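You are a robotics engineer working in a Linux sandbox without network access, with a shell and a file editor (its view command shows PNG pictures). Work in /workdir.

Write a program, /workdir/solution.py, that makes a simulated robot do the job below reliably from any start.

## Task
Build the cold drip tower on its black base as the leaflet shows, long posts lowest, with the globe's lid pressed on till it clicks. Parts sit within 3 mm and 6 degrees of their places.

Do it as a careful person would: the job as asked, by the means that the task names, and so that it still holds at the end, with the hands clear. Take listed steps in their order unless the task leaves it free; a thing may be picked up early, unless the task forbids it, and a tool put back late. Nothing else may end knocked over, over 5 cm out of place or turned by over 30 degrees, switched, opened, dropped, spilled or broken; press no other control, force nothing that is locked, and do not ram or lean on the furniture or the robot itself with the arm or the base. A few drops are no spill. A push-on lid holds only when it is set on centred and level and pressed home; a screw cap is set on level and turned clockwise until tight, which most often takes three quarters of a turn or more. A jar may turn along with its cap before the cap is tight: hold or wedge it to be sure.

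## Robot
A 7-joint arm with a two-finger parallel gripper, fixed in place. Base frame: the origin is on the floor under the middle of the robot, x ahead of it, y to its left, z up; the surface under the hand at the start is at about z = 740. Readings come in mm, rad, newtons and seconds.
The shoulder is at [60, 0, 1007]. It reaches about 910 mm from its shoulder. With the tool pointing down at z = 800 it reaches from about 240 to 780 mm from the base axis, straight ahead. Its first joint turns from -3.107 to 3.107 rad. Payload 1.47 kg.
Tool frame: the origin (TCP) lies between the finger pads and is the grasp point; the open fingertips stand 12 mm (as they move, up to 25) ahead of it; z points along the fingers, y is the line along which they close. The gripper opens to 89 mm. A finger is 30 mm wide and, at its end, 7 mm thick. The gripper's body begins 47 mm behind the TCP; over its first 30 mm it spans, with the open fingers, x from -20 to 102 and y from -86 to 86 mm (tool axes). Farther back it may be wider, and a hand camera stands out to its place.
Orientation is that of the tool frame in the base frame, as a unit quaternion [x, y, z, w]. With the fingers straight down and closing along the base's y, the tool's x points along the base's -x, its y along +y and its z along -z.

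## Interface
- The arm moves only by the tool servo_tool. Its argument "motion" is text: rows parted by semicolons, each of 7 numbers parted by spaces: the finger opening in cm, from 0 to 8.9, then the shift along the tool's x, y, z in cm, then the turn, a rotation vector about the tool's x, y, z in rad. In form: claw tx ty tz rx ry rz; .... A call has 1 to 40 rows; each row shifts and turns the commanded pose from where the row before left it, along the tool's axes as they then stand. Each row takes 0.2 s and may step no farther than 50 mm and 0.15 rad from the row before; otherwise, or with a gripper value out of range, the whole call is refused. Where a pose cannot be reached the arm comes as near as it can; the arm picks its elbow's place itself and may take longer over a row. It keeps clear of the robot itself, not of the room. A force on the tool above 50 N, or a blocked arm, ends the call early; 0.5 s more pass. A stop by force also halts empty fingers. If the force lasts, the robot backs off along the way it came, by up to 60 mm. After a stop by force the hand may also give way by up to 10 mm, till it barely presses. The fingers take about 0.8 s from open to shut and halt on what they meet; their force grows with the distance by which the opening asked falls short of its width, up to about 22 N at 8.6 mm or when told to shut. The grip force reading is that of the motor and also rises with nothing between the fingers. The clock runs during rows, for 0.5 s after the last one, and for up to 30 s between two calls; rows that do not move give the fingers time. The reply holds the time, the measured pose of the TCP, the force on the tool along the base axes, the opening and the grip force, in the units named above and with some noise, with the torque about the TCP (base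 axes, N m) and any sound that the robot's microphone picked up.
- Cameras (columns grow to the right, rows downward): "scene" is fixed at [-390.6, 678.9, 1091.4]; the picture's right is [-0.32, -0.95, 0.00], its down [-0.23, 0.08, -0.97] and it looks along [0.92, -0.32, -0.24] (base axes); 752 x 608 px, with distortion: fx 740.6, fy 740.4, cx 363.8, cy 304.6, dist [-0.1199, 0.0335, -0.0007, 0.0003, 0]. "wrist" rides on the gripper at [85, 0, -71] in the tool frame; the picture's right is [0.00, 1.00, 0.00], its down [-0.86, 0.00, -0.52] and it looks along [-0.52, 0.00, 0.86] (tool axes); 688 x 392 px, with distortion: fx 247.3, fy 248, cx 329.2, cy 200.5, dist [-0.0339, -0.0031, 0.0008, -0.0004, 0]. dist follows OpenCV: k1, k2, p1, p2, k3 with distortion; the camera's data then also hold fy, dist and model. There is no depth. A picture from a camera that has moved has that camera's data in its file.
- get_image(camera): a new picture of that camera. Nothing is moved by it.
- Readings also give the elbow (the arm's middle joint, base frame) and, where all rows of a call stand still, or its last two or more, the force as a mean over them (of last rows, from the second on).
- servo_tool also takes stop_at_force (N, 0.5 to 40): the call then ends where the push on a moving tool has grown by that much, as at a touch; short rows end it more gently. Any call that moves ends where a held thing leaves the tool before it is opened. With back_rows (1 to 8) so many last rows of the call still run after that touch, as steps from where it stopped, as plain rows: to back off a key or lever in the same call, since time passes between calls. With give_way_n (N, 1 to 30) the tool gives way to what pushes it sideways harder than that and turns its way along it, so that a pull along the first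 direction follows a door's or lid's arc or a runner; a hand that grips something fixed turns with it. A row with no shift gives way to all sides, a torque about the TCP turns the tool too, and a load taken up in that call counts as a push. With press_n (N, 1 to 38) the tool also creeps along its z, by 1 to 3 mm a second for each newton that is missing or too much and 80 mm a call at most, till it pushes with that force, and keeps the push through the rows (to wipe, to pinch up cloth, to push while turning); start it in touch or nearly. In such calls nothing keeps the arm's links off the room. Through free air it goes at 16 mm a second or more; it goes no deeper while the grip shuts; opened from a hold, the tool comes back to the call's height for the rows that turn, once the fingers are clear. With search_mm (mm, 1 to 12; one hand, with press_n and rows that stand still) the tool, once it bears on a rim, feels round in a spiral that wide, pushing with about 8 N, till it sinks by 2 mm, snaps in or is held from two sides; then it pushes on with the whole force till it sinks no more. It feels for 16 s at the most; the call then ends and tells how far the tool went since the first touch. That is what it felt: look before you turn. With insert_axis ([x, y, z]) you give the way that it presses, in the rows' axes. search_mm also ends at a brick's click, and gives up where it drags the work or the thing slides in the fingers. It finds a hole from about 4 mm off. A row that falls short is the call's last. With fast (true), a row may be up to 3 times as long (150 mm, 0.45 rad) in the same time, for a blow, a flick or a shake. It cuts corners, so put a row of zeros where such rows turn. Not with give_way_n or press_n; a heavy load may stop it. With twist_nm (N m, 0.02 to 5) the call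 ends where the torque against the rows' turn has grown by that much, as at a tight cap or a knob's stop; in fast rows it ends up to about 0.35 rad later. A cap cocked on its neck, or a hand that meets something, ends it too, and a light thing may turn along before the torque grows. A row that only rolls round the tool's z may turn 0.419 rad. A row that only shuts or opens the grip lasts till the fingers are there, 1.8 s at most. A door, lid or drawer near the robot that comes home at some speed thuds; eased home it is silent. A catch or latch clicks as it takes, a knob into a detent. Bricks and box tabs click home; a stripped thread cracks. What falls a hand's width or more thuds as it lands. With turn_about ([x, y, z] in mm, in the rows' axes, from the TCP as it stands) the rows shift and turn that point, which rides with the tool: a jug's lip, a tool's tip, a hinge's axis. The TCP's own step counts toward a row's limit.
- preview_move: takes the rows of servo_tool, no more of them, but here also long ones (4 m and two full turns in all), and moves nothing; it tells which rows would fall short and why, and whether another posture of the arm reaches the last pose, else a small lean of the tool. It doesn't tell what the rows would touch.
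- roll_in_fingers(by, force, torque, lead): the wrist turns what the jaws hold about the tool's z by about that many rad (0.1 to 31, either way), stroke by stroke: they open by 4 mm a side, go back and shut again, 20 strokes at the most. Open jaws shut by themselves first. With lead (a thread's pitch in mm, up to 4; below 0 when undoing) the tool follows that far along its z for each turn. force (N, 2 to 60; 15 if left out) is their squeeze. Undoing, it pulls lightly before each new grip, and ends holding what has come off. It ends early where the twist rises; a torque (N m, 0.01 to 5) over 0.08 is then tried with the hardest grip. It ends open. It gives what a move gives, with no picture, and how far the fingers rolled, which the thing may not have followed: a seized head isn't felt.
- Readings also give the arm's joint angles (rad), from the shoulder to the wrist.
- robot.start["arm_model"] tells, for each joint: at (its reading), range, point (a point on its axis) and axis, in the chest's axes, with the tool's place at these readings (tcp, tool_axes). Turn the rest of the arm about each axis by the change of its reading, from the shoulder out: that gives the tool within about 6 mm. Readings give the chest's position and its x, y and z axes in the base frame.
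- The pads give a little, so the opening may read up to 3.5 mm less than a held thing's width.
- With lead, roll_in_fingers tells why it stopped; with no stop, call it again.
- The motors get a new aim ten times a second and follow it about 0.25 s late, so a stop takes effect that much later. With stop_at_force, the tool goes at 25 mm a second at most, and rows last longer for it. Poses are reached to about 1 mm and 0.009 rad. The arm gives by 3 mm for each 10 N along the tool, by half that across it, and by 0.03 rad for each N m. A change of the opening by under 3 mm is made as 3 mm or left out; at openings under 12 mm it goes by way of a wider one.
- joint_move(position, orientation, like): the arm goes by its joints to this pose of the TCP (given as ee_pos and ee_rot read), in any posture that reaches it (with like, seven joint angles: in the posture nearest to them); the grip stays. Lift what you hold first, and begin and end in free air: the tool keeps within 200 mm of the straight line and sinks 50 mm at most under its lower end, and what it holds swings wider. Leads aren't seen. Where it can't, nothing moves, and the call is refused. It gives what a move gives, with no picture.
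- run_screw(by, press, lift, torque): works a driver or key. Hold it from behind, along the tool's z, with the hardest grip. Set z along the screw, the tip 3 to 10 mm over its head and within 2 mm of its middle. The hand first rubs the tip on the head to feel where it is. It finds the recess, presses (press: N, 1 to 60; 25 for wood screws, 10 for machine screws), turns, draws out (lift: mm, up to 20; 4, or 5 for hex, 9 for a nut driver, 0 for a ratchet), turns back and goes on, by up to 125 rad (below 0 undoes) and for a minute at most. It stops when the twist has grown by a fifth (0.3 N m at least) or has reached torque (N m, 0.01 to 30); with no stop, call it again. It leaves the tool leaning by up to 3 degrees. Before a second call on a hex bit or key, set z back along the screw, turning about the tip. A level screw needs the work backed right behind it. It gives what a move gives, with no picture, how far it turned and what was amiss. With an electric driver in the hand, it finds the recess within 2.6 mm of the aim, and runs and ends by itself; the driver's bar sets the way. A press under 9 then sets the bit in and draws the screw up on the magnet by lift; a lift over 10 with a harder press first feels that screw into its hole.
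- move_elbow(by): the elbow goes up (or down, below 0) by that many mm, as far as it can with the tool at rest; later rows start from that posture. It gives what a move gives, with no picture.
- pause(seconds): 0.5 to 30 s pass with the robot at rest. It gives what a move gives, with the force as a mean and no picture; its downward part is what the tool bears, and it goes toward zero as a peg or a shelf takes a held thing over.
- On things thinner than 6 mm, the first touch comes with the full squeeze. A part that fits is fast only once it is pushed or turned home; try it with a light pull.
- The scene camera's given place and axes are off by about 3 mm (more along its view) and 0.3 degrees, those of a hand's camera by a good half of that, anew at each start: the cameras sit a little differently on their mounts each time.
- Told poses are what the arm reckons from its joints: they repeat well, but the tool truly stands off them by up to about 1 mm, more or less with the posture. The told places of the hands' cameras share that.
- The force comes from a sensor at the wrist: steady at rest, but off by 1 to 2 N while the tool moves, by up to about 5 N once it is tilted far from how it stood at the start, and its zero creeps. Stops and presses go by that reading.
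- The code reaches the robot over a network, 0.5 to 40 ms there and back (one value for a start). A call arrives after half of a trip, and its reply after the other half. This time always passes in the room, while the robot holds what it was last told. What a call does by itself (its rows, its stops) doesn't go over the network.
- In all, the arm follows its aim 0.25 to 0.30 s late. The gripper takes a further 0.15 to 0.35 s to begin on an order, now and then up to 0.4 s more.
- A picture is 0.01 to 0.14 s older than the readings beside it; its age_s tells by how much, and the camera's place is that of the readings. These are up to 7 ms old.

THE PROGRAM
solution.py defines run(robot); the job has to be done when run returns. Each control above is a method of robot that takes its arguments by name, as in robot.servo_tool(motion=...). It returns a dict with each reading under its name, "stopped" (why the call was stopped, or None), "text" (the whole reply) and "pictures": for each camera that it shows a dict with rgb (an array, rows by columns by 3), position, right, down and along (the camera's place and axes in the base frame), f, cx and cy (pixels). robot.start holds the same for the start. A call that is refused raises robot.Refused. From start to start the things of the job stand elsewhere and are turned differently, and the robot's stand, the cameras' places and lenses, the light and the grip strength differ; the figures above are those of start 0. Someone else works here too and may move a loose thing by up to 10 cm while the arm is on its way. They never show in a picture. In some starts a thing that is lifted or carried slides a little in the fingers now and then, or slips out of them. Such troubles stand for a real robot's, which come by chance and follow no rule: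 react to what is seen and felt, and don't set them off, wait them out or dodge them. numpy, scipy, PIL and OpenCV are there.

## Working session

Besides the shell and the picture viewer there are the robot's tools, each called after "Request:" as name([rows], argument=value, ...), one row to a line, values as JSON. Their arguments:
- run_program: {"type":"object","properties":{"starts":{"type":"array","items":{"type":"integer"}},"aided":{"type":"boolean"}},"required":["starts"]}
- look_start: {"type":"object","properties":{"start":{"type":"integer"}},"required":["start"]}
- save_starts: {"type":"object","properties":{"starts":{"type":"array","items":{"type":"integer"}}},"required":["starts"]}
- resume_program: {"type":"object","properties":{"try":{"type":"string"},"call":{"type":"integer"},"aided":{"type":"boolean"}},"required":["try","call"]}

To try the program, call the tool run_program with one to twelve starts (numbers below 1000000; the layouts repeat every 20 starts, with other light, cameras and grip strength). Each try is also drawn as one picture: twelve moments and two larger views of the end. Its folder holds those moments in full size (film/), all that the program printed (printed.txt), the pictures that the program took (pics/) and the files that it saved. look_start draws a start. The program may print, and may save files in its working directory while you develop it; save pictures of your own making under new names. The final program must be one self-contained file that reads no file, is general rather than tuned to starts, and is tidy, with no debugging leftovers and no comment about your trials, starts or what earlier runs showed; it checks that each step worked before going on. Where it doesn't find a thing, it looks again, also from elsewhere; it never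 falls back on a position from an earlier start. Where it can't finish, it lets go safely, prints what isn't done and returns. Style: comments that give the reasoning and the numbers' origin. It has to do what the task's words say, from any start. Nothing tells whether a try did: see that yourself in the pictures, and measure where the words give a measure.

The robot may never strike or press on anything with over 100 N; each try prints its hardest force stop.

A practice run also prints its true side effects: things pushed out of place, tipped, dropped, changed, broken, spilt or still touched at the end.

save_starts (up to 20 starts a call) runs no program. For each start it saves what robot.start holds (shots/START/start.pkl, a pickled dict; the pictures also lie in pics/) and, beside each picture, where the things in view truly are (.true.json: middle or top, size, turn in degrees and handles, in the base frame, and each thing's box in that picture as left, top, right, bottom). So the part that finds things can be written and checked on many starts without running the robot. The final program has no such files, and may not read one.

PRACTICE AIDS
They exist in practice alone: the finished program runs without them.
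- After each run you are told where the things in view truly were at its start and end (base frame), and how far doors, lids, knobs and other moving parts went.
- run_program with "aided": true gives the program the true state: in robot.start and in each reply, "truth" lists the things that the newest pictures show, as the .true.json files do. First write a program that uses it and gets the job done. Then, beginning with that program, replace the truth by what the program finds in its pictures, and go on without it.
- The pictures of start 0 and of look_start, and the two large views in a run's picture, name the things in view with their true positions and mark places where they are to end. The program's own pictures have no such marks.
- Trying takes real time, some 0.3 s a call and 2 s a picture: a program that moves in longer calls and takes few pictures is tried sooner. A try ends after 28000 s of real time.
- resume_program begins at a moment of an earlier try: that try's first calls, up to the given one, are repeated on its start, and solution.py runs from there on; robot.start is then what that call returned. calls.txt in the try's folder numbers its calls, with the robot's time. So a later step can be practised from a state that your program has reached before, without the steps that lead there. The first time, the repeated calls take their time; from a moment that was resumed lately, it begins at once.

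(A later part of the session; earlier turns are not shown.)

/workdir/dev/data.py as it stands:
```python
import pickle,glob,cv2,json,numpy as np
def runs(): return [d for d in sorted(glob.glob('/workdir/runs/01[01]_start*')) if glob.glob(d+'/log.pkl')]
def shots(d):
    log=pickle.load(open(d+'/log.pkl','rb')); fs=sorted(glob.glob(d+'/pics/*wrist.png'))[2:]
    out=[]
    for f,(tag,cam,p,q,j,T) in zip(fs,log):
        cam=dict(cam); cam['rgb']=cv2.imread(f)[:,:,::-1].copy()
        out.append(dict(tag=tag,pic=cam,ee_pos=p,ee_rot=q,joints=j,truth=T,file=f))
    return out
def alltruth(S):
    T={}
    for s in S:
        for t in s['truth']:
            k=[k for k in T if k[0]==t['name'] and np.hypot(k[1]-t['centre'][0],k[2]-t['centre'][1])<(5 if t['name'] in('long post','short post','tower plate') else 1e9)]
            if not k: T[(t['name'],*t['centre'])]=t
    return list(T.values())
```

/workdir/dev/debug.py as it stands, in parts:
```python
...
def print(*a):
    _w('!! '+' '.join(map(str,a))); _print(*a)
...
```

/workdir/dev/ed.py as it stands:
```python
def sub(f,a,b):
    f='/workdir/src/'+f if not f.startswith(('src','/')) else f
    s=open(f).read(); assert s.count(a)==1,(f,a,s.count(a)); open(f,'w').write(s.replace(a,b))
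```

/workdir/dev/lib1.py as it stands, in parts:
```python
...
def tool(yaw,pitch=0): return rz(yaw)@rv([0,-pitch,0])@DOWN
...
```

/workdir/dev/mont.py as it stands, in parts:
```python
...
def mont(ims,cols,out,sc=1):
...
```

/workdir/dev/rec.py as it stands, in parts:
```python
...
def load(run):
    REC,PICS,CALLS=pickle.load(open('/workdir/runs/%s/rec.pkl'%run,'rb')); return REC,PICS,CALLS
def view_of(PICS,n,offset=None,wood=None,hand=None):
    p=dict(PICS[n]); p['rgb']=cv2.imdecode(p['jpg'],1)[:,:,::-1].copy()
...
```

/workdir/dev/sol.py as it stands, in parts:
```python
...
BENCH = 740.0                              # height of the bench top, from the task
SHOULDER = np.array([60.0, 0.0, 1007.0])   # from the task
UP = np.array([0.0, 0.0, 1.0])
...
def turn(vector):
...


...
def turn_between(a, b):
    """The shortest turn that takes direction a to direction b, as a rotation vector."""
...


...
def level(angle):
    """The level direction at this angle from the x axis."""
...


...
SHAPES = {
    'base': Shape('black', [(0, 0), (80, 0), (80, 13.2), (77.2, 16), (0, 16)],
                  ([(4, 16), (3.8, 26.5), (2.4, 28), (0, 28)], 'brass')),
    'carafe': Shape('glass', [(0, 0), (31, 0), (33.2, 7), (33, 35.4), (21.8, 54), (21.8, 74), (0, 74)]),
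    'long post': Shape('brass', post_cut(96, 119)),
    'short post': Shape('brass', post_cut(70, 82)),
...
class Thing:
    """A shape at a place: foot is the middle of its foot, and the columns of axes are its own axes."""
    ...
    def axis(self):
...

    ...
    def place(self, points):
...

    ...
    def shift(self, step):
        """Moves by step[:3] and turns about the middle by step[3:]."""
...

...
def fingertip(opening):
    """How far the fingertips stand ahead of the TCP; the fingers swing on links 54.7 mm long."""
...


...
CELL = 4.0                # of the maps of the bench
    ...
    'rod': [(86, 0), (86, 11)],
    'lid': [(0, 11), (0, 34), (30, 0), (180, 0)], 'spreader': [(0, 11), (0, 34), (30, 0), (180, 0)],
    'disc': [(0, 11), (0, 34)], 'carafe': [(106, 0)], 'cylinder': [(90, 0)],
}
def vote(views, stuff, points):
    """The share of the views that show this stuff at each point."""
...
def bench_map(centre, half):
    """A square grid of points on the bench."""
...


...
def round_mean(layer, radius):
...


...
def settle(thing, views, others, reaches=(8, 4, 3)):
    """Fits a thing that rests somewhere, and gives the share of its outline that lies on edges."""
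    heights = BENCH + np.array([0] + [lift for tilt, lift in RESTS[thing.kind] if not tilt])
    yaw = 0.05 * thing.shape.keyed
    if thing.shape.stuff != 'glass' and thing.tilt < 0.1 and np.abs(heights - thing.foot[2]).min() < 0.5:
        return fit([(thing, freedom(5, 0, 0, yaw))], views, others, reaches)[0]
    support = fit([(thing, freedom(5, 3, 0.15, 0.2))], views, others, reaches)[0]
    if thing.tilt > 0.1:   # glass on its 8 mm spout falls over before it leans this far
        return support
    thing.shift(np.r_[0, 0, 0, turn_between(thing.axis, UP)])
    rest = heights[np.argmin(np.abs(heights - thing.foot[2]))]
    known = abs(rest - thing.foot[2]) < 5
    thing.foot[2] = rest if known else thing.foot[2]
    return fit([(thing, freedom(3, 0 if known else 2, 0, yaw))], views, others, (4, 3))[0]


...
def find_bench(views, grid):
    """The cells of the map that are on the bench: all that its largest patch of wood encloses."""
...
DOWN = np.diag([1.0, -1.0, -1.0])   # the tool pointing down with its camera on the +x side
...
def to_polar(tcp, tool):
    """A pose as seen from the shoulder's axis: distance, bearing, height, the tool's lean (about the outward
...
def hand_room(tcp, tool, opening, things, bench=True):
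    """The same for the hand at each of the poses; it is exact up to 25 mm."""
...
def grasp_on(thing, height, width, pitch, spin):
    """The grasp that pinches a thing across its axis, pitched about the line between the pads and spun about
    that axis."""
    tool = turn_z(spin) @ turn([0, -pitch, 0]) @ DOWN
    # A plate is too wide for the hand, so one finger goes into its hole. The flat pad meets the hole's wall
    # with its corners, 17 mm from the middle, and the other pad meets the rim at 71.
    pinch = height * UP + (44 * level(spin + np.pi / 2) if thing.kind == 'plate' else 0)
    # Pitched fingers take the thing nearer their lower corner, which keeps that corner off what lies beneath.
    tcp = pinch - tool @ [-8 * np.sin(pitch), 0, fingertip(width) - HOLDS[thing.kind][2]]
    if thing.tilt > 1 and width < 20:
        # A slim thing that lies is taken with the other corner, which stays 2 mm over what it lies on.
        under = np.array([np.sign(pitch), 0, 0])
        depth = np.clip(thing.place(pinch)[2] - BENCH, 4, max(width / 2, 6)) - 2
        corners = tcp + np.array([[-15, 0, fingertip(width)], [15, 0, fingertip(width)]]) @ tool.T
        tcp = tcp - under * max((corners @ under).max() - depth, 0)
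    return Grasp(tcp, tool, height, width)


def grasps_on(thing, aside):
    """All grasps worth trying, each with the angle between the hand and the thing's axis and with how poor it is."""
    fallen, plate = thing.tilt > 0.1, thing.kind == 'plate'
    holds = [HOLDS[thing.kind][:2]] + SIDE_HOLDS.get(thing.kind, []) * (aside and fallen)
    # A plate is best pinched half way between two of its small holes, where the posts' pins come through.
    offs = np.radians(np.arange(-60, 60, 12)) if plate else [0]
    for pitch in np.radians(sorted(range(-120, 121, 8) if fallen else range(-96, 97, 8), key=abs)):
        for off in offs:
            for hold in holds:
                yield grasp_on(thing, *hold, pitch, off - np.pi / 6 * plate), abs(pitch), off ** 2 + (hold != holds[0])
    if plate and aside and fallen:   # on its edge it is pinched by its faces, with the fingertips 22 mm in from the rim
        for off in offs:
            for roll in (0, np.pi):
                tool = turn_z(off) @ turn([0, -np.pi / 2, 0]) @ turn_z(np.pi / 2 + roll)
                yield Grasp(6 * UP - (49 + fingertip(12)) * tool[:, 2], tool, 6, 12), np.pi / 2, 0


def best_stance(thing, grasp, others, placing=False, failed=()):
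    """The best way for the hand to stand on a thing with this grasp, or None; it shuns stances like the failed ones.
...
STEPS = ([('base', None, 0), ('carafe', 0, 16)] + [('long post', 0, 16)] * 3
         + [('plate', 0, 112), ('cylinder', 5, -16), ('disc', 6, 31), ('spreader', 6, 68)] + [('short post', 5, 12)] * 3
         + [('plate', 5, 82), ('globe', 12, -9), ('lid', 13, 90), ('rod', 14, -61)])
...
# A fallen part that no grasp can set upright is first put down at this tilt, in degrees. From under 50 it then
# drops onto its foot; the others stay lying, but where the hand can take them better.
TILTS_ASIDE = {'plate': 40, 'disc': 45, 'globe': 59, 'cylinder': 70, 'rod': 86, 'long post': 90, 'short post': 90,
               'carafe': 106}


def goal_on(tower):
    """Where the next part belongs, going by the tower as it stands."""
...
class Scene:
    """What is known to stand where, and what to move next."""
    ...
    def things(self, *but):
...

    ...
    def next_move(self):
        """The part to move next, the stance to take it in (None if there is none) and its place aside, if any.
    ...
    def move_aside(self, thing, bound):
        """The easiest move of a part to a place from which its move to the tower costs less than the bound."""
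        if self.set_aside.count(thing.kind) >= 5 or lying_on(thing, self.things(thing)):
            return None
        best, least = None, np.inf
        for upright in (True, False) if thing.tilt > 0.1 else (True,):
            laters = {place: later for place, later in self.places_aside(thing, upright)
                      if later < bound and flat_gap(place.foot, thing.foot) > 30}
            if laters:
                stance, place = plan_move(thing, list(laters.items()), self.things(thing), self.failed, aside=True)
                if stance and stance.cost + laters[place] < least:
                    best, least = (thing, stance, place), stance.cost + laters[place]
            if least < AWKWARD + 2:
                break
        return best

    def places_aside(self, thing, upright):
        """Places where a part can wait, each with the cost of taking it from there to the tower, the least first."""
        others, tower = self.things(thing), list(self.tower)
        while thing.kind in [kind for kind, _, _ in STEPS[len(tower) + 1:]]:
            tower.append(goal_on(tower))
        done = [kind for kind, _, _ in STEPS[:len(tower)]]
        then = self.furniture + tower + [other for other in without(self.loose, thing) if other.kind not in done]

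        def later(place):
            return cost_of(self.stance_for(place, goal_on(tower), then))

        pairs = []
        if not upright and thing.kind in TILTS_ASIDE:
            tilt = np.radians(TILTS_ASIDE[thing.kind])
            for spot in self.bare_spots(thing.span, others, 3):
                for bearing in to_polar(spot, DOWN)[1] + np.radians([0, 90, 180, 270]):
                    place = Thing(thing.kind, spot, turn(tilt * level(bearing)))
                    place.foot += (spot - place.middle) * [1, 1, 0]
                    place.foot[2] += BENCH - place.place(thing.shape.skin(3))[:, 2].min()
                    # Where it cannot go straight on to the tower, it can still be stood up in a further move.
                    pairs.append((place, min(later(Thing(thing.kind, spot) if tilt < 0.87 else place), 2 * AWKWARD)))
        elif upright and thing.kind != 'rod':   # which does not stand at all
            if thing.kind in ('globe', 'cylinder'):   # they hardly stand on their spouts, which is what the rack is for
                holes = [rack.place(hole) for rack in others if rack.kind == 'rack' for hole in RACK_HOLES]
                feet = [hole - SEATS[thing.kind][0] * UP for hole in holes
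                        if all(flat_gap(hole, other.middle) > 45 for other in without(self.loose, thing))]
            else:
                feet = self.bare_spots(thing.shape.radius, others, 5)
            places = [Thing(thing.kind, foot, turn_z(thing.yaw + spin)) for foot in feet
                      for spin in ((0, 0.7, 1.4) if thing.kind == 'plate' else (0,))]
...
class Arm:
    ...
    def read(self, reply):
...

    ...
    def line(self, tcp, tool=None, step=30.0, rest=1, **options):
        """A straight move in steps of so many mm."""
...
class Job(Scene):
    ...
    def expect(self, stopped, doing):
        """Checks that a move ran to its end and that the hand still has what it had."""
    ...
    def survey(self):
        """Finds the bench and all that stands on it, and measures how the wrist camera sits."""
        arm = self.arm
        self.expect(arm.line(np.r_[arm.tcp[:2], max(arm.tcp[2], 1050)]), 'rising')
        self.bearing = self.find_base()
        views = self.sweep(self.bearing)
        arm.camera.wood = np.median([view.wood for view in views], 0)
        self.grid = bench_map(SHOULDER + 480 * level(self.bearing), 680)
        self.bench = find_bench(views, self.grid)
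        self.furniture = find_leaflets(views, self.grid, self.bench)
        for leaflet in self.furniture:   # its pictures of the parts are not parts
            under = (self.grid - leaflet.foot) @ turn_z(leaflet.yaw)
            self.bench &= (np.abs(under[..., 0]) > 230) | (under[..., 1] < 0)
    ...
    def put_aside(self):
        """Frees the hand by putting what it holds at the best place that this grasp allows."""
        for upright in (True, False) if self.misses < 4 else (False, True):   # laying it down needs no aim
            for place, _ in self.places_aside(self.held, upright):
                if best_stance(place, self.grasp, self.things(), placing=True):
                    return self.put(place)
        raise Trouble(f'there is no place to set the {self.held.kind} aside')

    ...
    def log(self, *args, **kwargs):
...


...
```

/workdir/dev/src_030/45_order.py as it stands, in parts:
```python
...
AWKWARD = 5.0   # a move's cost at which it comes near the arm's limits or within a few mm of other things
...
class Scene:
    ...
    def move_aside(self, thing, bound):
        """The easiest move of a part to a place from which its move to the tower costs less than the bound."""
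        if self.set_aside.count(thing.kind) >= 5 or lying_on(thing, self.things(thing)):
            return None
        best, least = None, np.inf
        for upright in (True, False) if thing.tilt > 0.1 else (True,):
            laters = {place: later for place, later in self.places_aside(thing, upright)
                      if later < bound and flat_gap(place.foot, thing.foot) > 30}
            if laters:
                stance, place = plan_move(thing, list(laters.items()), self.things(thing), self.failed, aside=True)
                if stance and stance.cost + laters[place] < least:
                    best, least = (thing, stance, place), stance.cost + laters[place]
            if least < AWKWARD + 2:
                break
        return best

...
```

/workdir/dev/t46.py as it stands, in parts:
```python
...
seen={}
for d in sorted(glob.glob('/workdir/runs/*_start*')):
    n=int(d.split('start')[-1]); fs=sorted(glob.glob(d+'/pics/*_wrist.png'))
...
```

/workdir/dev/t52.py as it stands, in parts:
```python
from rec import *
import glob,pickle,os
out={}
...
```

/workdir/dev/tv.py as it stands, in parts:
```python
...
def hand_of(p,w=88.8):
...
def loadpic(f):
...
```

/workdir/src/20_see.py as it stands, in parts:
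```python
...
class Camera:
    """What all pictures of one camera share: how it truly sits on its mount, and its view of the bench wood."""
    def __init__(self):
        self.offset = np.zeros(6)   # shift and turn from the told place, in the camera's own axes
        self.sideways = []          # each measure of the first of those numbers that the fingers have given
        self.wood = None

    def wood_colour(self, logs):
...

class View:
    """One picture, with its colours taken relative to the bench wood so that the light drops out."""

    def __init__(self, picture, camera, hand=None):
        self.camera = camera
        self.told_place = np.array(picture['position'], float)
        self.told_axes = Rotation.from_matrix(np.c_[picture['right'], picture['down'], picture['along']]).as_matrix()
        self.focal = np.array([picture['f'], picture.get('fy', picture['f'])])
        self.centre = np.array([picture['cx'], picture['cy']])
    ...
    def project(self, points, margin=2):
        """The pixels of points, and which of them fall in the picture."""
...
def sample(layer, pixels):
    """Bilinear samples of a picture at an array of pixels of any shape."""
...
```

```bash
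cd /workdir/dev; cat > t54.py <<'E'
from tv import *
seen,out=pickle.load(open('/tmp/tints.pkl','rb'))
def old(p):
    logs=np.log(cv2.GaussianBlur(p['rgb'].astype(np.float32),(0,0),0.7)+4)[::3,::3].reshape(-1,3); tint=-np.diff(logs)
    return np.median(logs[(np.abs(tint-(0.19,0.55))<(0.16,0.32)).all(1)&(logs[:,1]>np.log(70))],0)
E=[];S=[]
for n,fs in seen.items():
    if n<200 and not 11<=n<=58 or n==302: continue
    P=[loadpic(f) for f in fs[1:12]]
    W=np.array([View(p,Camera()).wood for p in P[:3]]); new=np.median(W,0); o=np.median([old(p) for p in P[3:]],0)
    E.append(-np.diff(new-o)); S.append(np.ptp(np.diff(W),axis=0))
print(len(E)); print(np.percentile(E,[0,10,50,90,100],axis=0)*100); print(np.percentile(S,[50,90,100],axis=0)*100)
E
python3 t54.py
```

```text
98
[[-1.21 -2.32]
 [-0.49 -1.67]
 [ 0.04  0.46]
 [ 0.52  2.06]
 [ 1.09  3.21]]
[[0.54 2.18]
 [0.85 3.59]
 [1.91 4.3 ]]
```

```bash
cd /workdir; python3 - <<'E'
import sys,re; sys.path.insert(0,'dev')
from ed import sub
f='src/20_see.py'
s=open(f).read(); a=s.index("        self.wood = None\n"); b=s.index("class View:")
s=s[:a]+'''        self.tint = None            # of the wood, roughly: the logs of red over green and of green over blue
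        self.wood = None            # its log colour, once the whole bench has been seen

    def wood_colour(self, logs):
        """The log colour of the bench wood. The tint holds for a whole run, the brightness does not. Whatever the
        camera's cast, it is the commonest tint of the light surfaces ahead of the fingers in the first picture."""
        logs = logs[::3, ::3].reshape(-1, 3)
        tints, spread = -np.diff(logs), np.array([0.04, 0.07])   # the planks differ by this much
        if self.tint is None:
            ahead, trials = np.s_[:len(logs) // 2], tints[:len(logs) // 2:50]
            alike = (np.abs(tints[ahead] - trials[:, None]) < spread).all(-1)
            self.tint = trials[np.argmax(alike @ np.exp(2 * logs[ahead, 1]))]
        middle, spread = (self.tint, 2 * spread) if self.wood is None else (-np.diff(self.wood), spread)
        wood = logs[(np.abs(tints - middle) < spread).all(1) & (logs[:, 1] > np.log(70))]
        if len(wood) < 0.05 * len(logs):
            return np.log(150) + [self.tint[0], 0, -self.tint[1]] if self.wood is None else self.wood
        colour = np.median(wood, 0)
        return colour if self.wood is None else self.wood + np.mean(colour - self.wood)


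'''+s[b:]
s=s.replace("if self.tint is None:\n","if self.tint is None and self.wood is None:\n") if 0 else s
open(f,'w').write(s)
sub('src/60_job.py',"""        self.expect(arm.line(np.r_[arm.tcp[:2], max(arm.tcp[2], 1050)]), 'rising')
""","""        arm.camera = Camera()
        self.expect(arm.line(np.r_[arm.tcp[:2], max(arm.tcp[2], 1050)]), 'rising')
""")
E
cat src/[0-9]*.py > dev/sol.py; cd dev; python3 - <<'E'
s=open('t54.py').read()
s=s.replace("W=np.array([View(p,Camera()).wood for p in P[:3]]); new=np.median(W,0)","cam=Camera(); W=np.array([View(p,cam).wood for p in P])[3:]; new=np.median(W,0)")
open('t54.py','w').write(s)
E
python3 t54.py; python3 t45.py | tail -16; grep -H "180\|17[0-9]/" ../runs/02[0-4]*/log.txt | grep "found" | cut -c1-170 | head
```

```text
98
[[-1.41 -2.24]
 [-0.34 -0.99]
 [-0.07 -0.38]
 [ 0.17  0.02]
 [ 1.07  2.23]]
[[1.07 2.36]
 [1.74 3.79]
 [2.42 4.57]]
[191.42 200.4  154.1 ] [-0.05  0.26] [ 420.36    1.25 1080.3 ]
[169.14 176.74 134.06] [-0.04  0.28] [ 420.32    0.9  1080.41]
[160.38 167.51 124.77] [-0.04  0.29] [ 420.08    0.55 1080.27]
[149.98 157.38 117.72] [-0.05  0.29] [ 420.54    0.03 1080.18]
[167.23 174.78 134.83] [-0.04  0.26] [ 419.77    1.6  1079.25]
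36070 [449.19 389.82 740.  ]
[(array([495.3 , 412.41, 740.  ]), np.float64(0.6951394353244422))]
[(array([495.3 , 412.41, 740.  ]), np.float64(0.6951394353244422))]
[173.34 181.45 139.3 ] [-0.05  0.26] [ 420.6     1.25 1079.72]
[161.63 168.86 127.94] [-0.04  0.28] [ 420.96    0.9  1080.59]
[155.95 162.84 121.24] [-0.04  0.3 ] [ 420.89    0.55 1080.24]
[149.17 156.45 117.11] [-0.05  0.29] [ 420.12    0.03 1080.98]
[180.19 188.38 145.32] [-0.04  0.26] [ 421.78    1.59 1079.55]
36151 [449.58 390.6  740.  ]
[(array([495.14, 412.13, 740.  ]), np.float64(0.6941277854256707))]
[(array([495.14, 412.13, 740.  ]), np.float64(0.6941277854256707))]
../runs/021_start243/log.txt:  159 found plate score 0.74 at [484.3 349.2 746. ] ERR[0.3 0.2 0. ] tilt 0/180 yaw 59.9
../runs/021_start246/log.txt:  288 found plate score 0.73 at [685.8  -7.7 746. ] ERR[0.8 0.3 0. ] tilt 0/180 yaw 59.9
../runs/023_start277/log.txt:  29 found spreader score 0.71 at [721.4 180.2 748. ] ERR[2.4 0.2 0. ] tilt 0/0
../runs/023_start277/log.txt:  219 found spreader score 0.70 at [720.7 180.4 748. ] ERR[1.7 0.4 0. ] tilt 0/0
../runs/023_start277/log.txt:  240 found spreader score 0.70 at [720.7 180.3 748. ] ERR[1.7 0.3 0. ] tilt 0/0
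../runs/024_start284/log.txt:  367 found lid score 0.53 at [526.9  85.3 749.6] ERR[1.9 0.3 0.6] tilt 19/180
../runs/024_start284/log.txt:  393 found lid score 0.51 at [526.4  84.1 751.5] ERR[ 1.4 -0.9  2.5] tilt 20/180
../runs/024_start284/log.txt:  422 found lid score 0.49 at [534.8  79.3 749. ] ERR[ 1.8 -1.7  0. ] tilt 0/180
```

View /tmp/v/a.png

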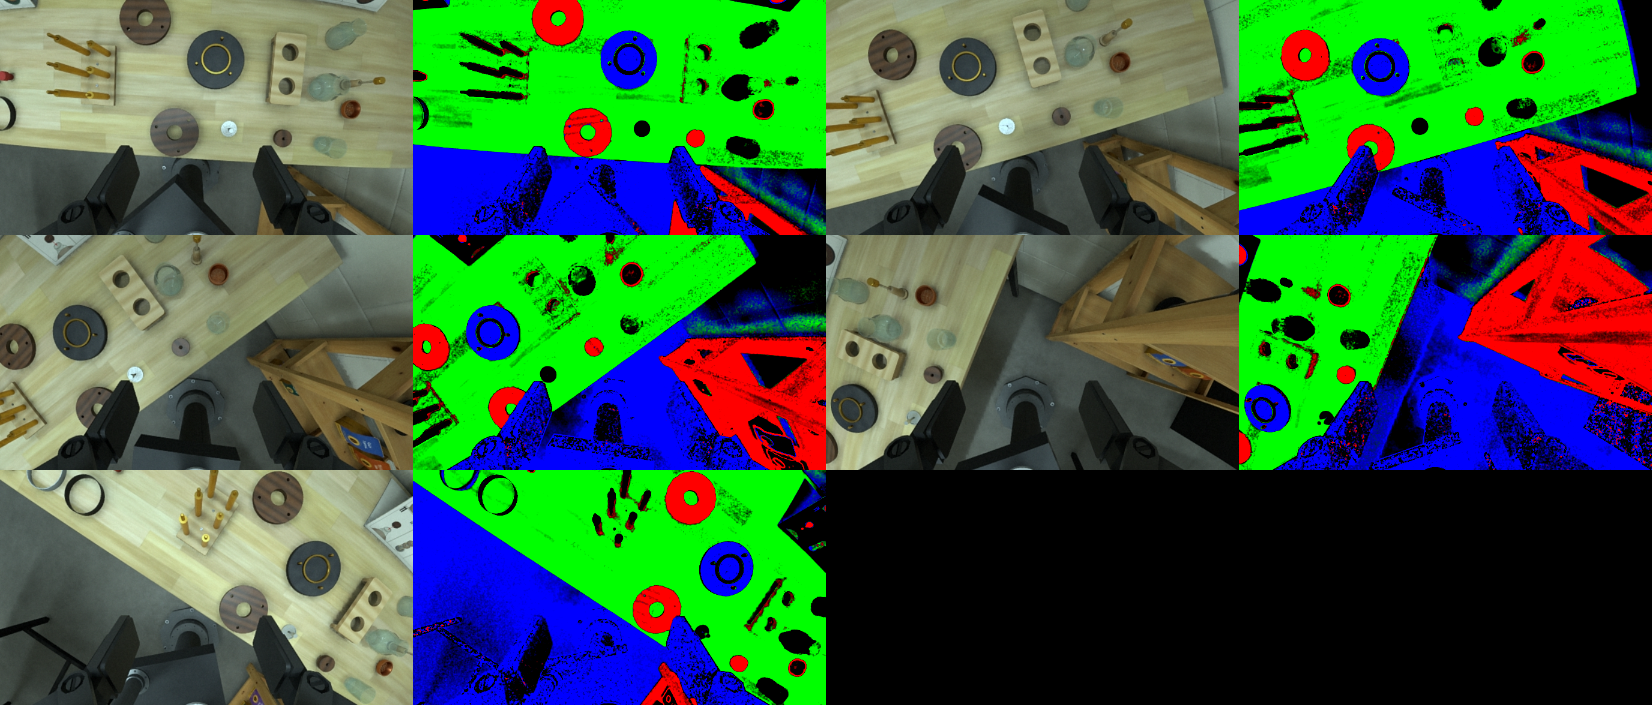

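Request:
save_starts(starts=[1000,1001,1002,1003,1004,1005,1006,1007,1008,1009,1010,1011,1012,1013,1014,1015,1016,1017,1018,1019])

```text
shots/1000: start.pkl, pics/000_scene.true.json, pics/000_wrist.true.json
shots/1001: start.pkl, pics/000_scene.true.json, pics/000_wrist.true.json
shots/1002: start.pkl, pics/000_scene.true.json, pics/000_wrist.true.json
shots/1003: start.pkl, pics/000_scene.true.json, pics/000_wrist.true.json
shots/1004: start.pkl, pics/000_scene.true.json, pics/000_wrist.true.json
shots/1005: start.pkl, pics/000_scene.true.json, pics/000_wrist.true.json
shots/1006: start.pkl, pics/000_scene.true.json, pics/000_wrist.true.json
shots/1007: start.pkl, pics/000_scene.true.json, pics/000_wrist.true.json
shots/1008: start.pkl, pics/000_scene.true.json, pics/000_wrist.true.json
shots/1009: start.pkl, pics/000_scene.true.json, pics/000_wrist.true.json
shots/1010: start.pkl, pics/000_scene.true.json, pics/000_wrist.true.json
shots/1011: start.pkl, pics/000_scene.true.json, pics/000_wrist.true.json
shots/1012: start.pkl, pics/000_scene.true.json, pics/000_wrist.true.json
shots/1013: start.pkl, pics/000_scene.true.json, pics/000_wrist.true.json
shots/1014: start.pkl, pics/000_scene.true.json, pics/000_wrist.true.json
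shots/1015: start.pkl, pics/000_scene.true.json, pics/000_wrist.true.json
shots/1016: start.pkl, pics/000_scene.true.json, pics/000_wrist.true.json
shots/1017: start.pkl, pics/000_scene.true.json, pics/000_wrist.true.json
shots/1018: start.pkl, pics/000_scene.true.json, pics/000_wrist.true.json
shots/1019: start.pkl, pics/000_scene.true.json, pics/000_wrist.true.json
```

```bash
ls /workdir/shots/1000 /workdir/shots/1000/pics
```

```text
/workdir/shots/1000:
pics
start.pkl

/workdir/shots/1000/pics:
000_scene.json
000_scene.png
000_scene.true.json
000_wrist.json
000_wrist.png
000_wrist.true.json
```

Request:
save_starts(starts=[1020,1021,1022,1023,1024,1025,1026,1027,1028,1029,1030,1031,1032,1033,1034,1035,1036,1037,1038,1039])

```text
shots/1020: start.pkl, pics/000_scene.true.json, pics/000_wrist.true.json
shots/1021: start.pkl, pics/000_scene.true.json, pics/000_wrist.true.json
shots/1022: start.pkl, pics/000_scene.true.json, pics/000_wrist.true.json
shots/1023: start.pkl, pics/000_scene.true.json, pics/000_wrist.true.json
shots/1024: start.pkl, pics/000_scene.true.json, pics/000_wrist.true.json
shots/1025: start.pkl, pics/000_scene.true.json, pics/000_wrist.true.json
shots/1026: start.pkl, pics/000_scene.true.json, pics/000_wrist.true.json
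shots/1027: start.pkl, pics/000_scene.true.json, pics/000_wrist.true.json
shots/1028: start.pkl, pics/000_scene.true.json, pics/000_wrist.true.json
shots/1029: start.pkl, pics/000_scene.true.json, pics/000_wrist.true.json
shots/1030: start.pkl, pics/000_scene.true.json, pics/000_wrist.true.json
shots/1031: start.pkl, pics/000_scene.true.json, pics/000_wrist.true.json
shots/1032: start.pkl, pics/000_scene.true.json, pics/000_wrist.true.json
shots/1033: start.pkl, pics/000_scene.true.json, pics/000_wrist.true.json
shots/1034: start.pkl, pics/000_scene.true.json, pics/000_wrist.true.json
shots/1035: start.pkl, pics/000_scene.true.json, pics/000_wrist.true.json
shots/1036: start.pkl, pics/000_scene.true.json, pics/000_wrist.true.json
shots/1037: start.pkl, pics/000_scene.true.json, pics/000_wrist.true.json
shots/1038: start.pkl, pics/000_scene.true.json, pics/000_wrist.true.json
shots/1039: start.pkl, pics/000_scene.true.json, pics/000_wrist.true.json
```

Request:
save_starts(starts=[1040,1041,1042,1043,1044,1045,1046,1047,1048,1049,1050,1051,1052,1053,1054,1055,1056,1057,1058,1059])

```text
shots/1040: start.pkl, pics/000_scene.true.json, pics/000_wrist.true.json
shots/1041: start.pkl, pics/000_scene.true.json, pics/000_wrist.true.json
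shots/1042: start.pkl, pics/000_scene.true.json, pics/000_wrist.true.json
shots/1043: start.pkl, pics/000_scene.true.json, pics/000_wrist.true.json
shots/1044: start.pkl, pics/000_scene.true.json, pics/000_wrist.true.json
shots/1045: start.pkl, pics/000_scene.true.json, pics/000_wrist.true.json
shots/1046: start.pkl, pics/000_scene.true.json, pics/000_wrist.true.json
shots/1047: start.pkl, pics/000_scene.true.json, pics/000_wrist.true.json
shots/1048: start.pkl, pics/000_scene.true.json, pics/000_wrist.true.json
shots/1049: start.pkl, pics/000_scene.true.json, pics/000_wrist.true.json
shots/1050: start.pkl, pics/000_scene.true.json, pics/000_wrist.true.json
shots/1051: start.pkl, pics/000_scene.true.json, pics/000_wrist.true.json
shots/1052: start.pkl, pics/000_scene.true.json, pics/000_wrist.true.json
shots/1053: start.pkl, pics/000_scene.true.json, pics/000_wrist.true.json
shots/1054: start.pkl, pics/000_scene.true.json, pics/000_wrist.true.json
shots/1055: start.pkl, pics/000_scene.true.json, pics/000_wrist.true.json
shots/1056: start.pkl, pics/000_scene.true.json, pics/000_wrist.true.json
shots/1057: start.pkl, pics/000_scene.true.json, pics/000_wrist.true.json
shots/1058: start.pkl, pics/000_scene.true.json, pics/000_wrist.true.json
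shots/1059: start.pkl, pics/000_scene.true.json, pics/000_wrist.true.json
```

Request:
save_starts(starts=[1060,1061,1062,1063,1064,1065,1066,1067,1068,1069,1070,1071,1072,1073,1074,1075,1076,1077,1078,1079])

```text
shots/1060: start.pkl, pics/000_scene.true.json, pics/000_wrist.true.json
shots/1061: start.pkl, pics/000_scene.true.json, pics/000_wrist.true.json
shots/1062: start.pkl, pics/000_scene.true.json, pics/000_wrist.true.json
shots/1063: start.pkl, pics/000_scene.true.json, pics/000_wrist.true.json
shots/1064: start.pkl, pics/000_scene.true.json, pics/000_wrist.true.json
shots/1065: start.pkl, pics/000_scene.true.json, pics/000_wrist.true.json
shots/1066: start.pkl, pics/000_scene.true.json, pics/000_wrist.true.json
shots/1067: start.pkl, pics/000_scene.true.json, pics/000_wrist.true.json
shots/1068: start.pkl, pics/000_scene.true.json, pics/000_wrist.true.json
shots/1069: start.pkl, pics/000_scene.true.json, pics/000_wrist.true.json
shots/1070: start.pkl, pics/000_scene.true.json, pics/000_wrist.true.json
shots/1071: start.pkl, pics/000_scene.true.json, pics/000_wrist.true.json
shots/1072: start.pkl, pics/000_scene.true.json, pics/000_wrist.true.json
shots/1073: start.pkl, pics/000_scene.true.json, pics/000_wrist.true.json
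shots/1074: start.pkl, pics/000_scene.true.json, pics/000_wrist.true.json
shots/1075: start.pkl, pics/000_scene.true.json, pics/000_wrist.true.json
shots/1076: start.pkl, pics/000_scene.true.json, pics/000_wrist.true.json
shots/1077: start.pkl, pics/000_scene.true.json, pics/000_wrist.true.json
shots/1078: start.pkl, pics/000_scene.true.json, pics/000_wrist.true.json
shots/1079: start.pkl, pics/000_scene.true.json, pics/000_wrist.true.json
```

Request:
save_starts(starts=[1080,1081,1082,1083,1084,1085,1086,1087,1088,1089,1090,1091,1092,1093,1094,1095,1096,1097,1098,1099])

```text
shots/1080: start.pkl, pics/000_scene.true.json, pics/000_wrist.true.json
shots/1081: start.pkl, pics/000_scene.true.json, pics/000_wrist.true.json
shots/1082: start.pkl, pics/000_scene.true.json, pics/000_wrist.true.json
shots/1083: start.pkl, pics/000_scene.true.json, pics/000_wrist.true.json
shots/1084: start.pkl, pics/000_scene.true.json, pics/000_wrist.true.json
shots/1085: start.pkl, pics/000_scene.true.json, pics/000_wrist.true.json
shots/1086: start.pkl, pics/000_scene.true.json, pics/000_wrist.true.json
shots/1087: start.pkl, pics/000_scene.true.json, pics/000_wrist.true.json
shots/1088: start.pkl, pics/000_scene.true.json, pics/000_wrist.true.json
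shots/1089: start.pkl, pics/000_scene.true.json, pics/000_wrist.true.json
shots/1090: start.pkl, pics/000_scene.true.json, pics/000_wrist.true.json
shots/1091: start.pkl, pics/000_scene.true.json, pics/000_wrist.true.json
shots/1092: start.pkl, pics/000_scene.true.json, pics/000_wrist.true.json
shots/1093: start.pkl, pics/000_scene.true.json, pics/000_wrist.true.json
shots/1094: start.pkl, pics/000_scene.true.json, pics/000_wrist.true.json
shots/1095: start.pkl, pics/000_scene.true.json, pics/000_wrist.true.json
shots/1096: start.pkl, pics/000_scene.true.json, pics/000_wrist.true.json
shots/1097: start.pkl, pics/000_scene.true.json, pics/000_wrist.true.json
shots/1098: start.pkl, pics/000_scene.true.json, pics/000_wrist.true.json
shots/1099: start.pkl, pics/000_scene.true.json, pics/000_wrist.true.json
```

```bash
cd /workdir/dev; cat > t55.py <<'E'
from tv import *
import glob
F={}
for d in glob.glob('/workdir/shots/*')+glob.glob('/workdir/runs/*_start*'):
    n=int(d.replace('start','/').split('/')[-1]); f=d+'/pics/000_wrist.png'
    if os.path.exists(f) and (n not in F) and (n>=1000 or 'shots' in d or int(d.split('/')[-1][:3]) not in range(25,33)): F[n]=f
R={}
for n,f in F.items():
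    p=loadpic(f); cam=Camera(); v=View(p,cam); tcp=hand_of(p)[0]
    g=bench_map(tcp,120); rgb=p['rgb'].astype(np.float32); uv,ok=v.project(g); c=sample(cv2.GaussianBlur(rgb,(0,0),.7)+4,uv)[ok]
    L=np.log(c); t=-np.diff(L); tr=t[::10]; al=(np.abs(t-tr[:,None])<[.04,.07]).all(-1); m=al[np.argmax(al@np.exp(2*L[:,1]))]
    w=np.median(L[m],0); gray=rgb[...,1]
    hp=gray-cv2.GaussianBlur(gray,(0,0),1.5); grain=np.median(np.abs(hp[gray>90]))
    lap=np.hypot(*np.gradient(cv2.GaussianBlur(gray,(0,0),.5))); l2=np.hypot(*np.gradient(cv2.GaussianBlur(gray,(0,0),2.5))); sharp=np.percentile(lap,99.7)/np.percentile(l2,99.7)
    R[n]=(*-np.diff(w),np.exp(w[1]),grain,sharp,(rgb.max(-1)>=254).mean())
A=np.array(list(R.values())); N=np.array(list(R)); print(len(N)); print(np.percentile(A,[0,2,10,50,90,98,100],axis=0))
for c in range(6):
    o=np.argsort(A[:,c]); print(c,' '.join('%d:%.2f'%(N[i],A[i,c]) for i in list(o[:6])+list(o[-6:])))
pickle.dump(F,open('/tmp/F.pkl','wb'))
E
sed -i 's/^import glob$/import glob,os/' t55.py; python3 t55.py
```

```text
241
[[ -0.05   0.2   76.04   0.73   1.96   0.  ]
 [  0.09   0.29 126.38   0.86   2.03   0.  ]
 [  0.12   0.32 142.8    0.96   2.18   0.  ]
 [  0.15   0.37 163.52   1.29   2.57   0.  ]
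 [  0.19   0.41 191.43   1.75   2.92   0.01]
 [  0.21   0.44 207.03   1.99   3.07   0.07]
 [  0.25   0.45 250.76   2.19   3.34   0.24]]
0 302:-0.05 235:0.03 224:0.03 13:0.06 1027:0.07 1015:0.09 1049:0.21 1095:0.21 1014:0.22 1062:0.23 241:0.23 1026:0.25
1 1098:0.20 278:0.21 302:0.26 1078:0.27 1015:0.29 235:0.29 112:0.44 200:0.45 7:0.45 309:0.45 47:0.45 1032:0.45
2 1098:76.04 278:80.17 1095:120.30 281:123.85 1026:125.64 5:126.57 116:206.99 291:207.18 1075:209.86 35:218.63 224:250.33 235:250.76
3 1061:0.73 1063:0.77 1040:0.81 1068:0.85 29:0.85 1030:0.86 242:1.99 1099:2.00 1031:2.01 1018:2.04 1062:2.05 1066:2.19
4 1055:1.96 50:1.99 1030:2.02 37:2.02 272:2.02 224:2.03 1088:3.06 1095:3.09 305:3.09 281:3.16 280:3.27 232:3.34
5 3:0.00 1039:0.00 56:0.00 1095:0.00 1040:0.00 1073:0.00 35:0.06 306:0.10 1046:0.12 1025:0.14 235:0.24 224:0.24
```

```bash
cd /workdir/dev; python3 - <<'E'
from tv import *
F=pickle.load(open('/tmp/F.pkl','rb')); ims=[]
for n in (1098,278,224,1025,1046,1026,1066,1055,1027,1095,1078,1062):
    im=cv2.resize(cv2.imread(F[n]),None,fx=.5,fy=.5,interpolation=cv2.INTER_AREA); cv2.putText(im,str(n),(3,14),0,.5,(255,0,0),2); ims.append(im)
mont(ims,4,'/tmp/v/a.png')
E
```

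```text
(no output)
```

View /tmp/v/a.png

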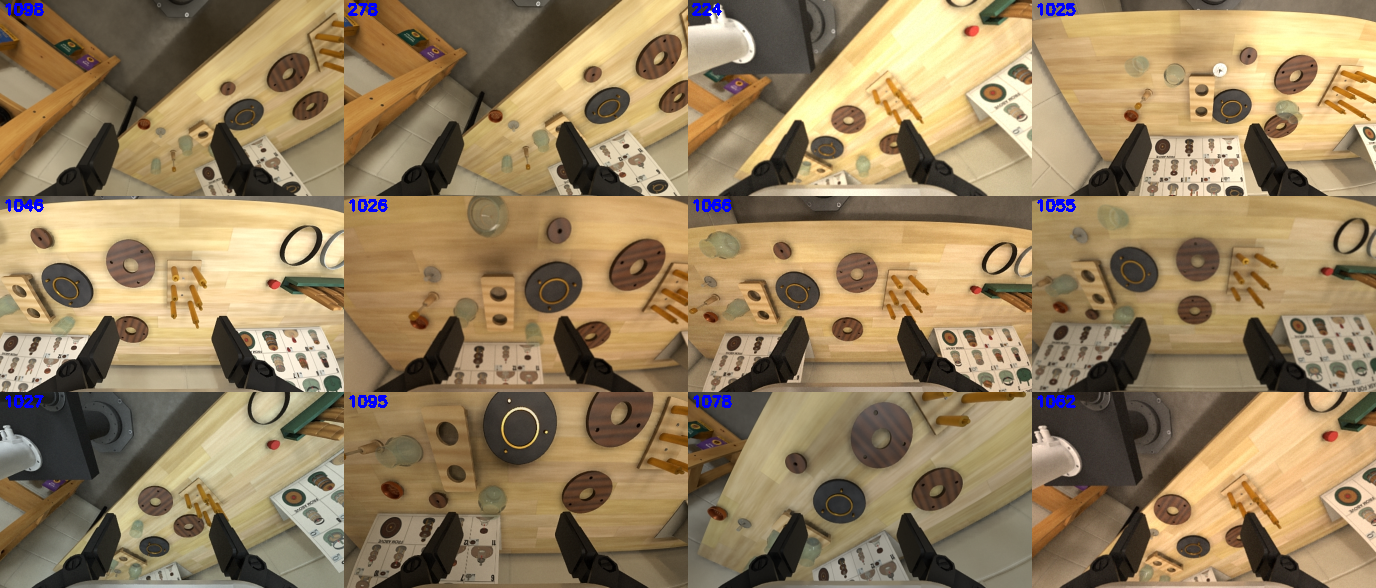

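```bash
cd /workdir; python3 - <<'E'
import sys; sys.path.insert(0,'dev')
from ed import sub
f='src/40_plan.py'
sub(f,"""    if thing.tilt > 1 and width < 20:
        # A slim thing that lies is taken with the other corner, which stays 2 mm over what it lies on.
        under = np.array([np.sign(pitch), 0, 0])
        depth = np.clip(thing.place(pinch)[2] - BENCH, 4, max(width / 2, 6)) - 2
        corners = tcp + np.array([[-15, 0, fingertip(width)], [15, 0, fingertip(width)]]) @ tool.T
        tcp = tcp - under * max((corners @ under).max() - depth, 0)
""","""    corners = np.array([[-15, 0, fingertip(width)], [15, 0, fingertip(width)]]) @ tool.T
    if thing.tilt > 2.6:
        # A thing that lies on its head is taken with the other corner, which stays 2 mm over what it lies on.
        tcp = (thing.shape.height - 2) * UP - corners[np.argmax(corners[:, 2])]
    elif thing.tilt > 1 and width < 20:   # and so is a slim thing that lies on its side
        under = np.array([np.sign(pitch), 0, 0])
        depth = np.clip(thing.place(pinch)[2] - BENCH, 4, max(width / 2, 6)) - 2
        tcp = tcp - under * max(((tcp + corners) @ under).max() - depth, 0)
""")
sub(f,"""    for pitch in np.radians(sorted(range(-120, 121, 8) if fallen else range(-96, 97, 8), key=abs)):
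""","""    pitches = range(-156, 157, 3) if thing.tilt > 2.6 else range(-120, 121, 8) if fallen else range(-96, 97, 8)
    for pitch in np.radians(sorted(pitches, key=abs)):
""")
E
cat src/[0-9]*.py > dev/sol.py; cd dev; cat > t56.py <<'E'
from rec import *
import sol,time
R,P,C=load('024_start284'); r=R[-1]
T=[Thing(*t) for t in r['things']]
vs=[view_of(P,k,r['offset'],r['wood']) for k in sorted(P)[3:11]]
base=[t for t in T if t.kind=='base'][0]; bearing=to_polar(base.foot,DOWN)[1]
grid=bench_map(SHOULDER+480*level(bearing),680); bench=find_bench(vs,grid); wood=bench&(round_mean(vote(vs,'wood',grid),8)>0.6)
S=Scene(); S.bare=np.dstack([grid,CELL*ndimage.distance_transform_edt(wood)])[::4,::4].reshape(-1,4)
S.furniture=[t for t in T if t.shape.stuff=='wood']; S.tower=[base]; kind=sys.argv[1]
while STEPS[len(S.tower)][0]!=kind: S.tower.append(goal_on(S.tower))
print(base.foot)
for xy in [(527,85),(400,130),(700,30),(250,450),(720,300),(330,600)]:
    for tilt in map(int,sys.argv[2:]):
        TILTS_ASIDE[kind]=tilt; t0=time.time()
        lid=Thing(kind,[*xy,BENCH+SHAPES[kind].height],turn([np.pi,0,0])); S.loose=[lid]
        th,st,pl=S.next_move()
        if st is None: print(xy,tilt,'none %.0fs'%(time.time()-t0)); continue
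        s2=best_stance(pl,st.grasp,S.things(lid),placing=True)
        print(xy,tilt,'cost %.1f'%st.cost,'pick lean/twist',np.degrees(to_polar(st.tcp,st.tool)[3:]).round(),'place',pl.foot.round(),np.degrees(to_polar(s2.tcp,s2.tool)[3:]).round(),'room %.1f'%hand_room(s2.tcp[None],s2.tool[None],52,[])[0],'%.0fs'%(time.time()-t0))
E
timeout 550 python3 t56.py lid 70 76 84 90
```

```text
[534.35 231.27 740.  ]
(527, 85) 70 none 21s
(527, 85) 76 cost 7.1 pick lean/twist [ 62. -10.  81.] place [298. 228. 763.] [ 41.   2. -87.] room 3.8 21s
(527, 85) 84 cost 6.3 pick lean/twist [ 54. -19.  71.] place [285. 241. 765.] [-39.   2.  87.] room 7.6 20s
(527, 85) 90 cost 5.6 pick lean/twist [ 44. -25.  61.] place [285. 241. 766.] [-39.   2.  87.] room 6.9 18s
(400, 130) 70 none 12s
(400, 130) 76 none 11s
(400, 130) 84 cost 6.2 pick lean/twist [ 34.  19. -61.] place [595. -31. 765.] [57.  2. 92.] room 1.2 10s
(400, 130) 90 cost 5.1 pick lean/twist [ 34.  19. -61.] place [412. 464. 766.] [-51.   2. -92.] room 2.5 10s
(700, 30) 70 none 11s
(700, 30) 76 cost 5.4 pick lean/twist [ 62. -13.  78.] place [298. 228. 763.] [ 41.   2. -87.] room 3.8 10s
(700, 30) 84 cost 4.7 pick lean/twist [ 56. -12.  78.] place [285. 241. 765.] [-39.   2.  87.] room 7.6 11s
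(700, 30) 90 cost 4.1 pick lean/twist [ 43. -27.  58.] place [285. 241. 766.] [-39.   2.  87.] room 6.9 12s
(250, 450) 70 none 2s
(250, 450) 76 none 2s
(250, 450) 84 none 2s
(250, 450) 90 none 2s
(720, 300) 70 none 2s
(720, 300) 76 none 2s
(720, 300) 84 none 2s
(720, 300) 90 none 2s
(330, 600) 70 none 12s
(330, 600) 76 cost 6.6 pick lean/twist [-58. -25. -67.] place [298. 228. 763.] [ 41.   2. -87.] room 3.8 13s
(330, 600) 84 cost 5.3 pick lean/twist [-34. -46. -36.] place [285. 241. 765.] [-39.   2.  87.] room 7.6 12s
(330, 600) 90 cost 4.1 pick lean/twist [-30. -41. -36.] place [285. 241. 766.] [-39.   2.  87.] room 6.9 12s
```

```bash
cd /workdir; python3 - <<'E'
import sys; sys.path.insert(0,'dev')
from ed import sub
f='src/45_order.py'
sub(f,"""# drops onto its foot; the others stay lying, but where the hand can take them better.
TILTS_ASIDE = {'plate': 40, 'disc': 45, 'globe': 59, 'cylinder': 70, 'rod': 86, 'long post': 90, 'short post': 90,
               'carafe': 106}
""","""# drops onto its foot; the others stay lying, but where the hand can take them better. The hand can swing a part by
# about 100 degrees over the bench, so one that lies on its head is turned over by way of its rim.
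TILTS_ASIDE = {'plate': [40], 'disc': [45], 'globe': [59], 'cylinder': [70], 'rod': [86], 'long post': [90],
               'short post': [90], 'carafe': [106], 'lid': [84, 180], 'spreader': [84, 180]}
""")
sub(f,"""        for upright in (True, False) if thing.tilt > 0.1 else (True,):
            laters = {place: later for place, later in self.places_aside(thing, upright)
""","""        for tilt in [0] + [tilt for tilt in TILTS_ASIDE[thing.kind] if thing.tilt > (2.6 if tilt > 150 else 0.1)]:
            laters = {place: later for place, later in self.places_aside(thing, np.radians(tilt))
""")
sub(f,"def places_aside(self, thing, upright):","def places_aside(self, thing, tilt):")
sub(f,"""        if not upright and thing.kind in TILTS_ASIDE:
            tilt = np.radians(TILTS_ASIDE[thing.kind])
""","""        if tilt:
""")
sub(f,"elif upright and thing.kind != 'rod':","elif thing.kind != 'rod':")
sub('src/60_job.py',"""        for upright in (True, False) if self.misses < 4 else (False, True):   # laying it down needs no aim
            for place, _ in self.places_aside(self.held, upright):
""","""        tilts = TILTS_ASIDE[self.held.kind]
        for tilt in [0] + tilts if self.misses < 4 else tilts + [0]:   # laying it down needs no aim
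            for place, _ in self.places_aside(self.held, np.radians(tilt)):
""")
f='src/30_find.py'
sub(f,"""    'lid': [(0, 11), (0, 34), (30, 0), (180, 0)], 'spreader': [(0, 11), (0, 34), (30, 0), (180, 0)],
""","""    'lid': [(0, 11), (0, 34), (30, 0), (90, 0), (180, 0)], 'spreader': [(0, 11), (0, 34), (30, 0), (90, 0), (180, 0)],
""")
sub(f,"""    if thing.tilt > 0.1:   # glass on its 8 mm spout falls over before it leans this far
        return support
    thing.shift(np.r_[0, 0, 0, turn_between(thing.axis, UP)])
""","""    if 0.1 < thing.tilt < np.pi - 0.15:   # glass on its 8 mm spout falls over before it leans this far
        return support
    thing.shift(np.r_[0, 0, 0, turn_between(thing.axis, UP * np.sign(thing.axis[2]))])
    heights = heights + thing.shape.height * (thing.tilt > 1)
""")
E
cat src/[0-9]*.py > dev/sol.py; cd dev; sed -i 's/TILTS_ASIDE\[kind\]=tilt;//' t56.py; timeout 280 python3 t56.py lid 84;  timeout 280 python3 t56.py spreader 84
```

```text
  File "/workdir/dev/t56.py", line 15
    lid=Thing(kind,[*xy,BENCH+SHAPES[kind].height],turn([np.pi,0,0])); S.loose=[lid]
                                                                                    ^
IndentationError: unindent does not match any outer indentation level
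  File "/workdir/dev/t56.py", line 15
    lid=Thing(kind,[*xy,BENCH+SHAPES[kind].height],turn([np.pi,0,0])); S.loose=[lid]
                                                                                    ^
IndentationError: unindent does not match any outer indentation level
```

```bash
cd /workdir; python3 - <<'E'
import sys; sys.path.insert(0,'dev')
from ed import sub
sub('src/60_job.py',"""        tilts = TILTS_ASIDE[self.held.kind]
        for tilt in [0] + tilts if self.misses < 4 else tilts + [0]:   # laying it down needs no aim
""","""        tilts = [0] + TILTS_ASIDE[self.held.kind]
        if self.misses >= 4 and self.held.kind in ('globe', 'cylinder'):   # unlike the rack, the bench needs no aim
            tilts.reverse()
        for tilt in tilts:
""")
E
cat src/[0-9]*.py > dev/sol.py; cd dev; sed -i 's/^         t0=time/        t0=time/' t56.py; timeout 280 python3 t56.py lid 84;  timeout 280 python3 t56.py spreader 84; grep -n "DROP\|slipped" ../runs/024_start284/log.txt; cat mk.sh
```

```text
[534.35 231.27 740.  ]
(527, 85) 84 cost 6.3 pick lean/twist [ 54. -19.  71.] place [285. 241. 765.] [-39.   2.  87.] room 7.6 33s
(400, 130) 84 cost 1.1 pick lean/twist [ 21.  11. -62.] place [595. -22. 758.] [ 0. 24.  0.] room 2.0 26s
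(700, 30) 84 cost 4.7 pick lean/twist [ 56. -12.  78.] place [285. 241. 765.] [-39.   2.  87.] room 7.6 27s
(250, 450) 84 none 2s
(720, 300) 84 none 1s
(330, 600) 84 cost 5.3 pick lean/twist [-34. -46. -36.] place [285. 241. 765.] [-39.   2.  87.] room 7.6 22s
[534.35 231.27 740.  ]
(527, 85) 84 cost 6.0 pick lean/twist [ 51. -18.  71.] place [286. 240. 767.] [-42.   3.  87.] room 1.7 22s
(400, 130) 84 cost 1.1 pick lean/twist [ 21.  11. -62.] place [291. 234. 756.] [-0. 24.  0.] room 1.4 21s
(700, 30) 84 cost 4.5 pick lean/twist [ 50. -20.  68.] place [286. 240. 767.] [-42.   3.  87.] room 1.7 23s
(250, 450) 84 none 2s
(720, 300) 84 none 1s
(330, 600) 84 cost 4.8 pick lean/twist [-32. -44. -36.] place [286. 240. 767.] [-42.   3.  87.] room 1.7 22s
66:DROP cylinder at row 7 tcp [533.7, 232.2, 993.2]
67:!! Setback: the cylinder slipped out of the fingers while on the way
100:DROP short post at row 0 tcp [227.4, 432.5, 1001.1]
101:!! Setback: the short post slipped out of the fingers while on the way
151:DROP lid at row 10 tcp [545.1, 168.9, 1107.8]
152:!! Setback: the lid slipped out of the fingers while on the way
170:!! Setback: the lid slipped out of the fingers while lifting it
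#!/bin/sh
cd /workdir; cat src/[0-9]*.py > dev/sol.py; cat dev/sol.py dev/debug.py > solution.py; python3 -c "import ast;ast.parse(open('solution.py').read())"
```

```bash
cd /workdir; python3 - <<'E'
import sys; sys.path.insert(0,'dev')
from ed import sub
sub('src/45_order.py',"            if least < AWKWARD + 2:\n","            if least < (np.inf if tilt else AWKWARD + 2):\n")
E
sh dev/mk.sh; cd dev; python3 mkresume.py 024_start284:lid:0; cat resumer.py >> ../solution.py
```

```text
024_start284 lid after 358 [(359, [545.1, 168.9, 1107.8], 59.1, ''), (360, [530.7, 51.5, 893.9], 88.8, ''), (362, [472.5, 91.8, 975.7], 88.8, '')]
   resume at call 359 clock 675.8
```

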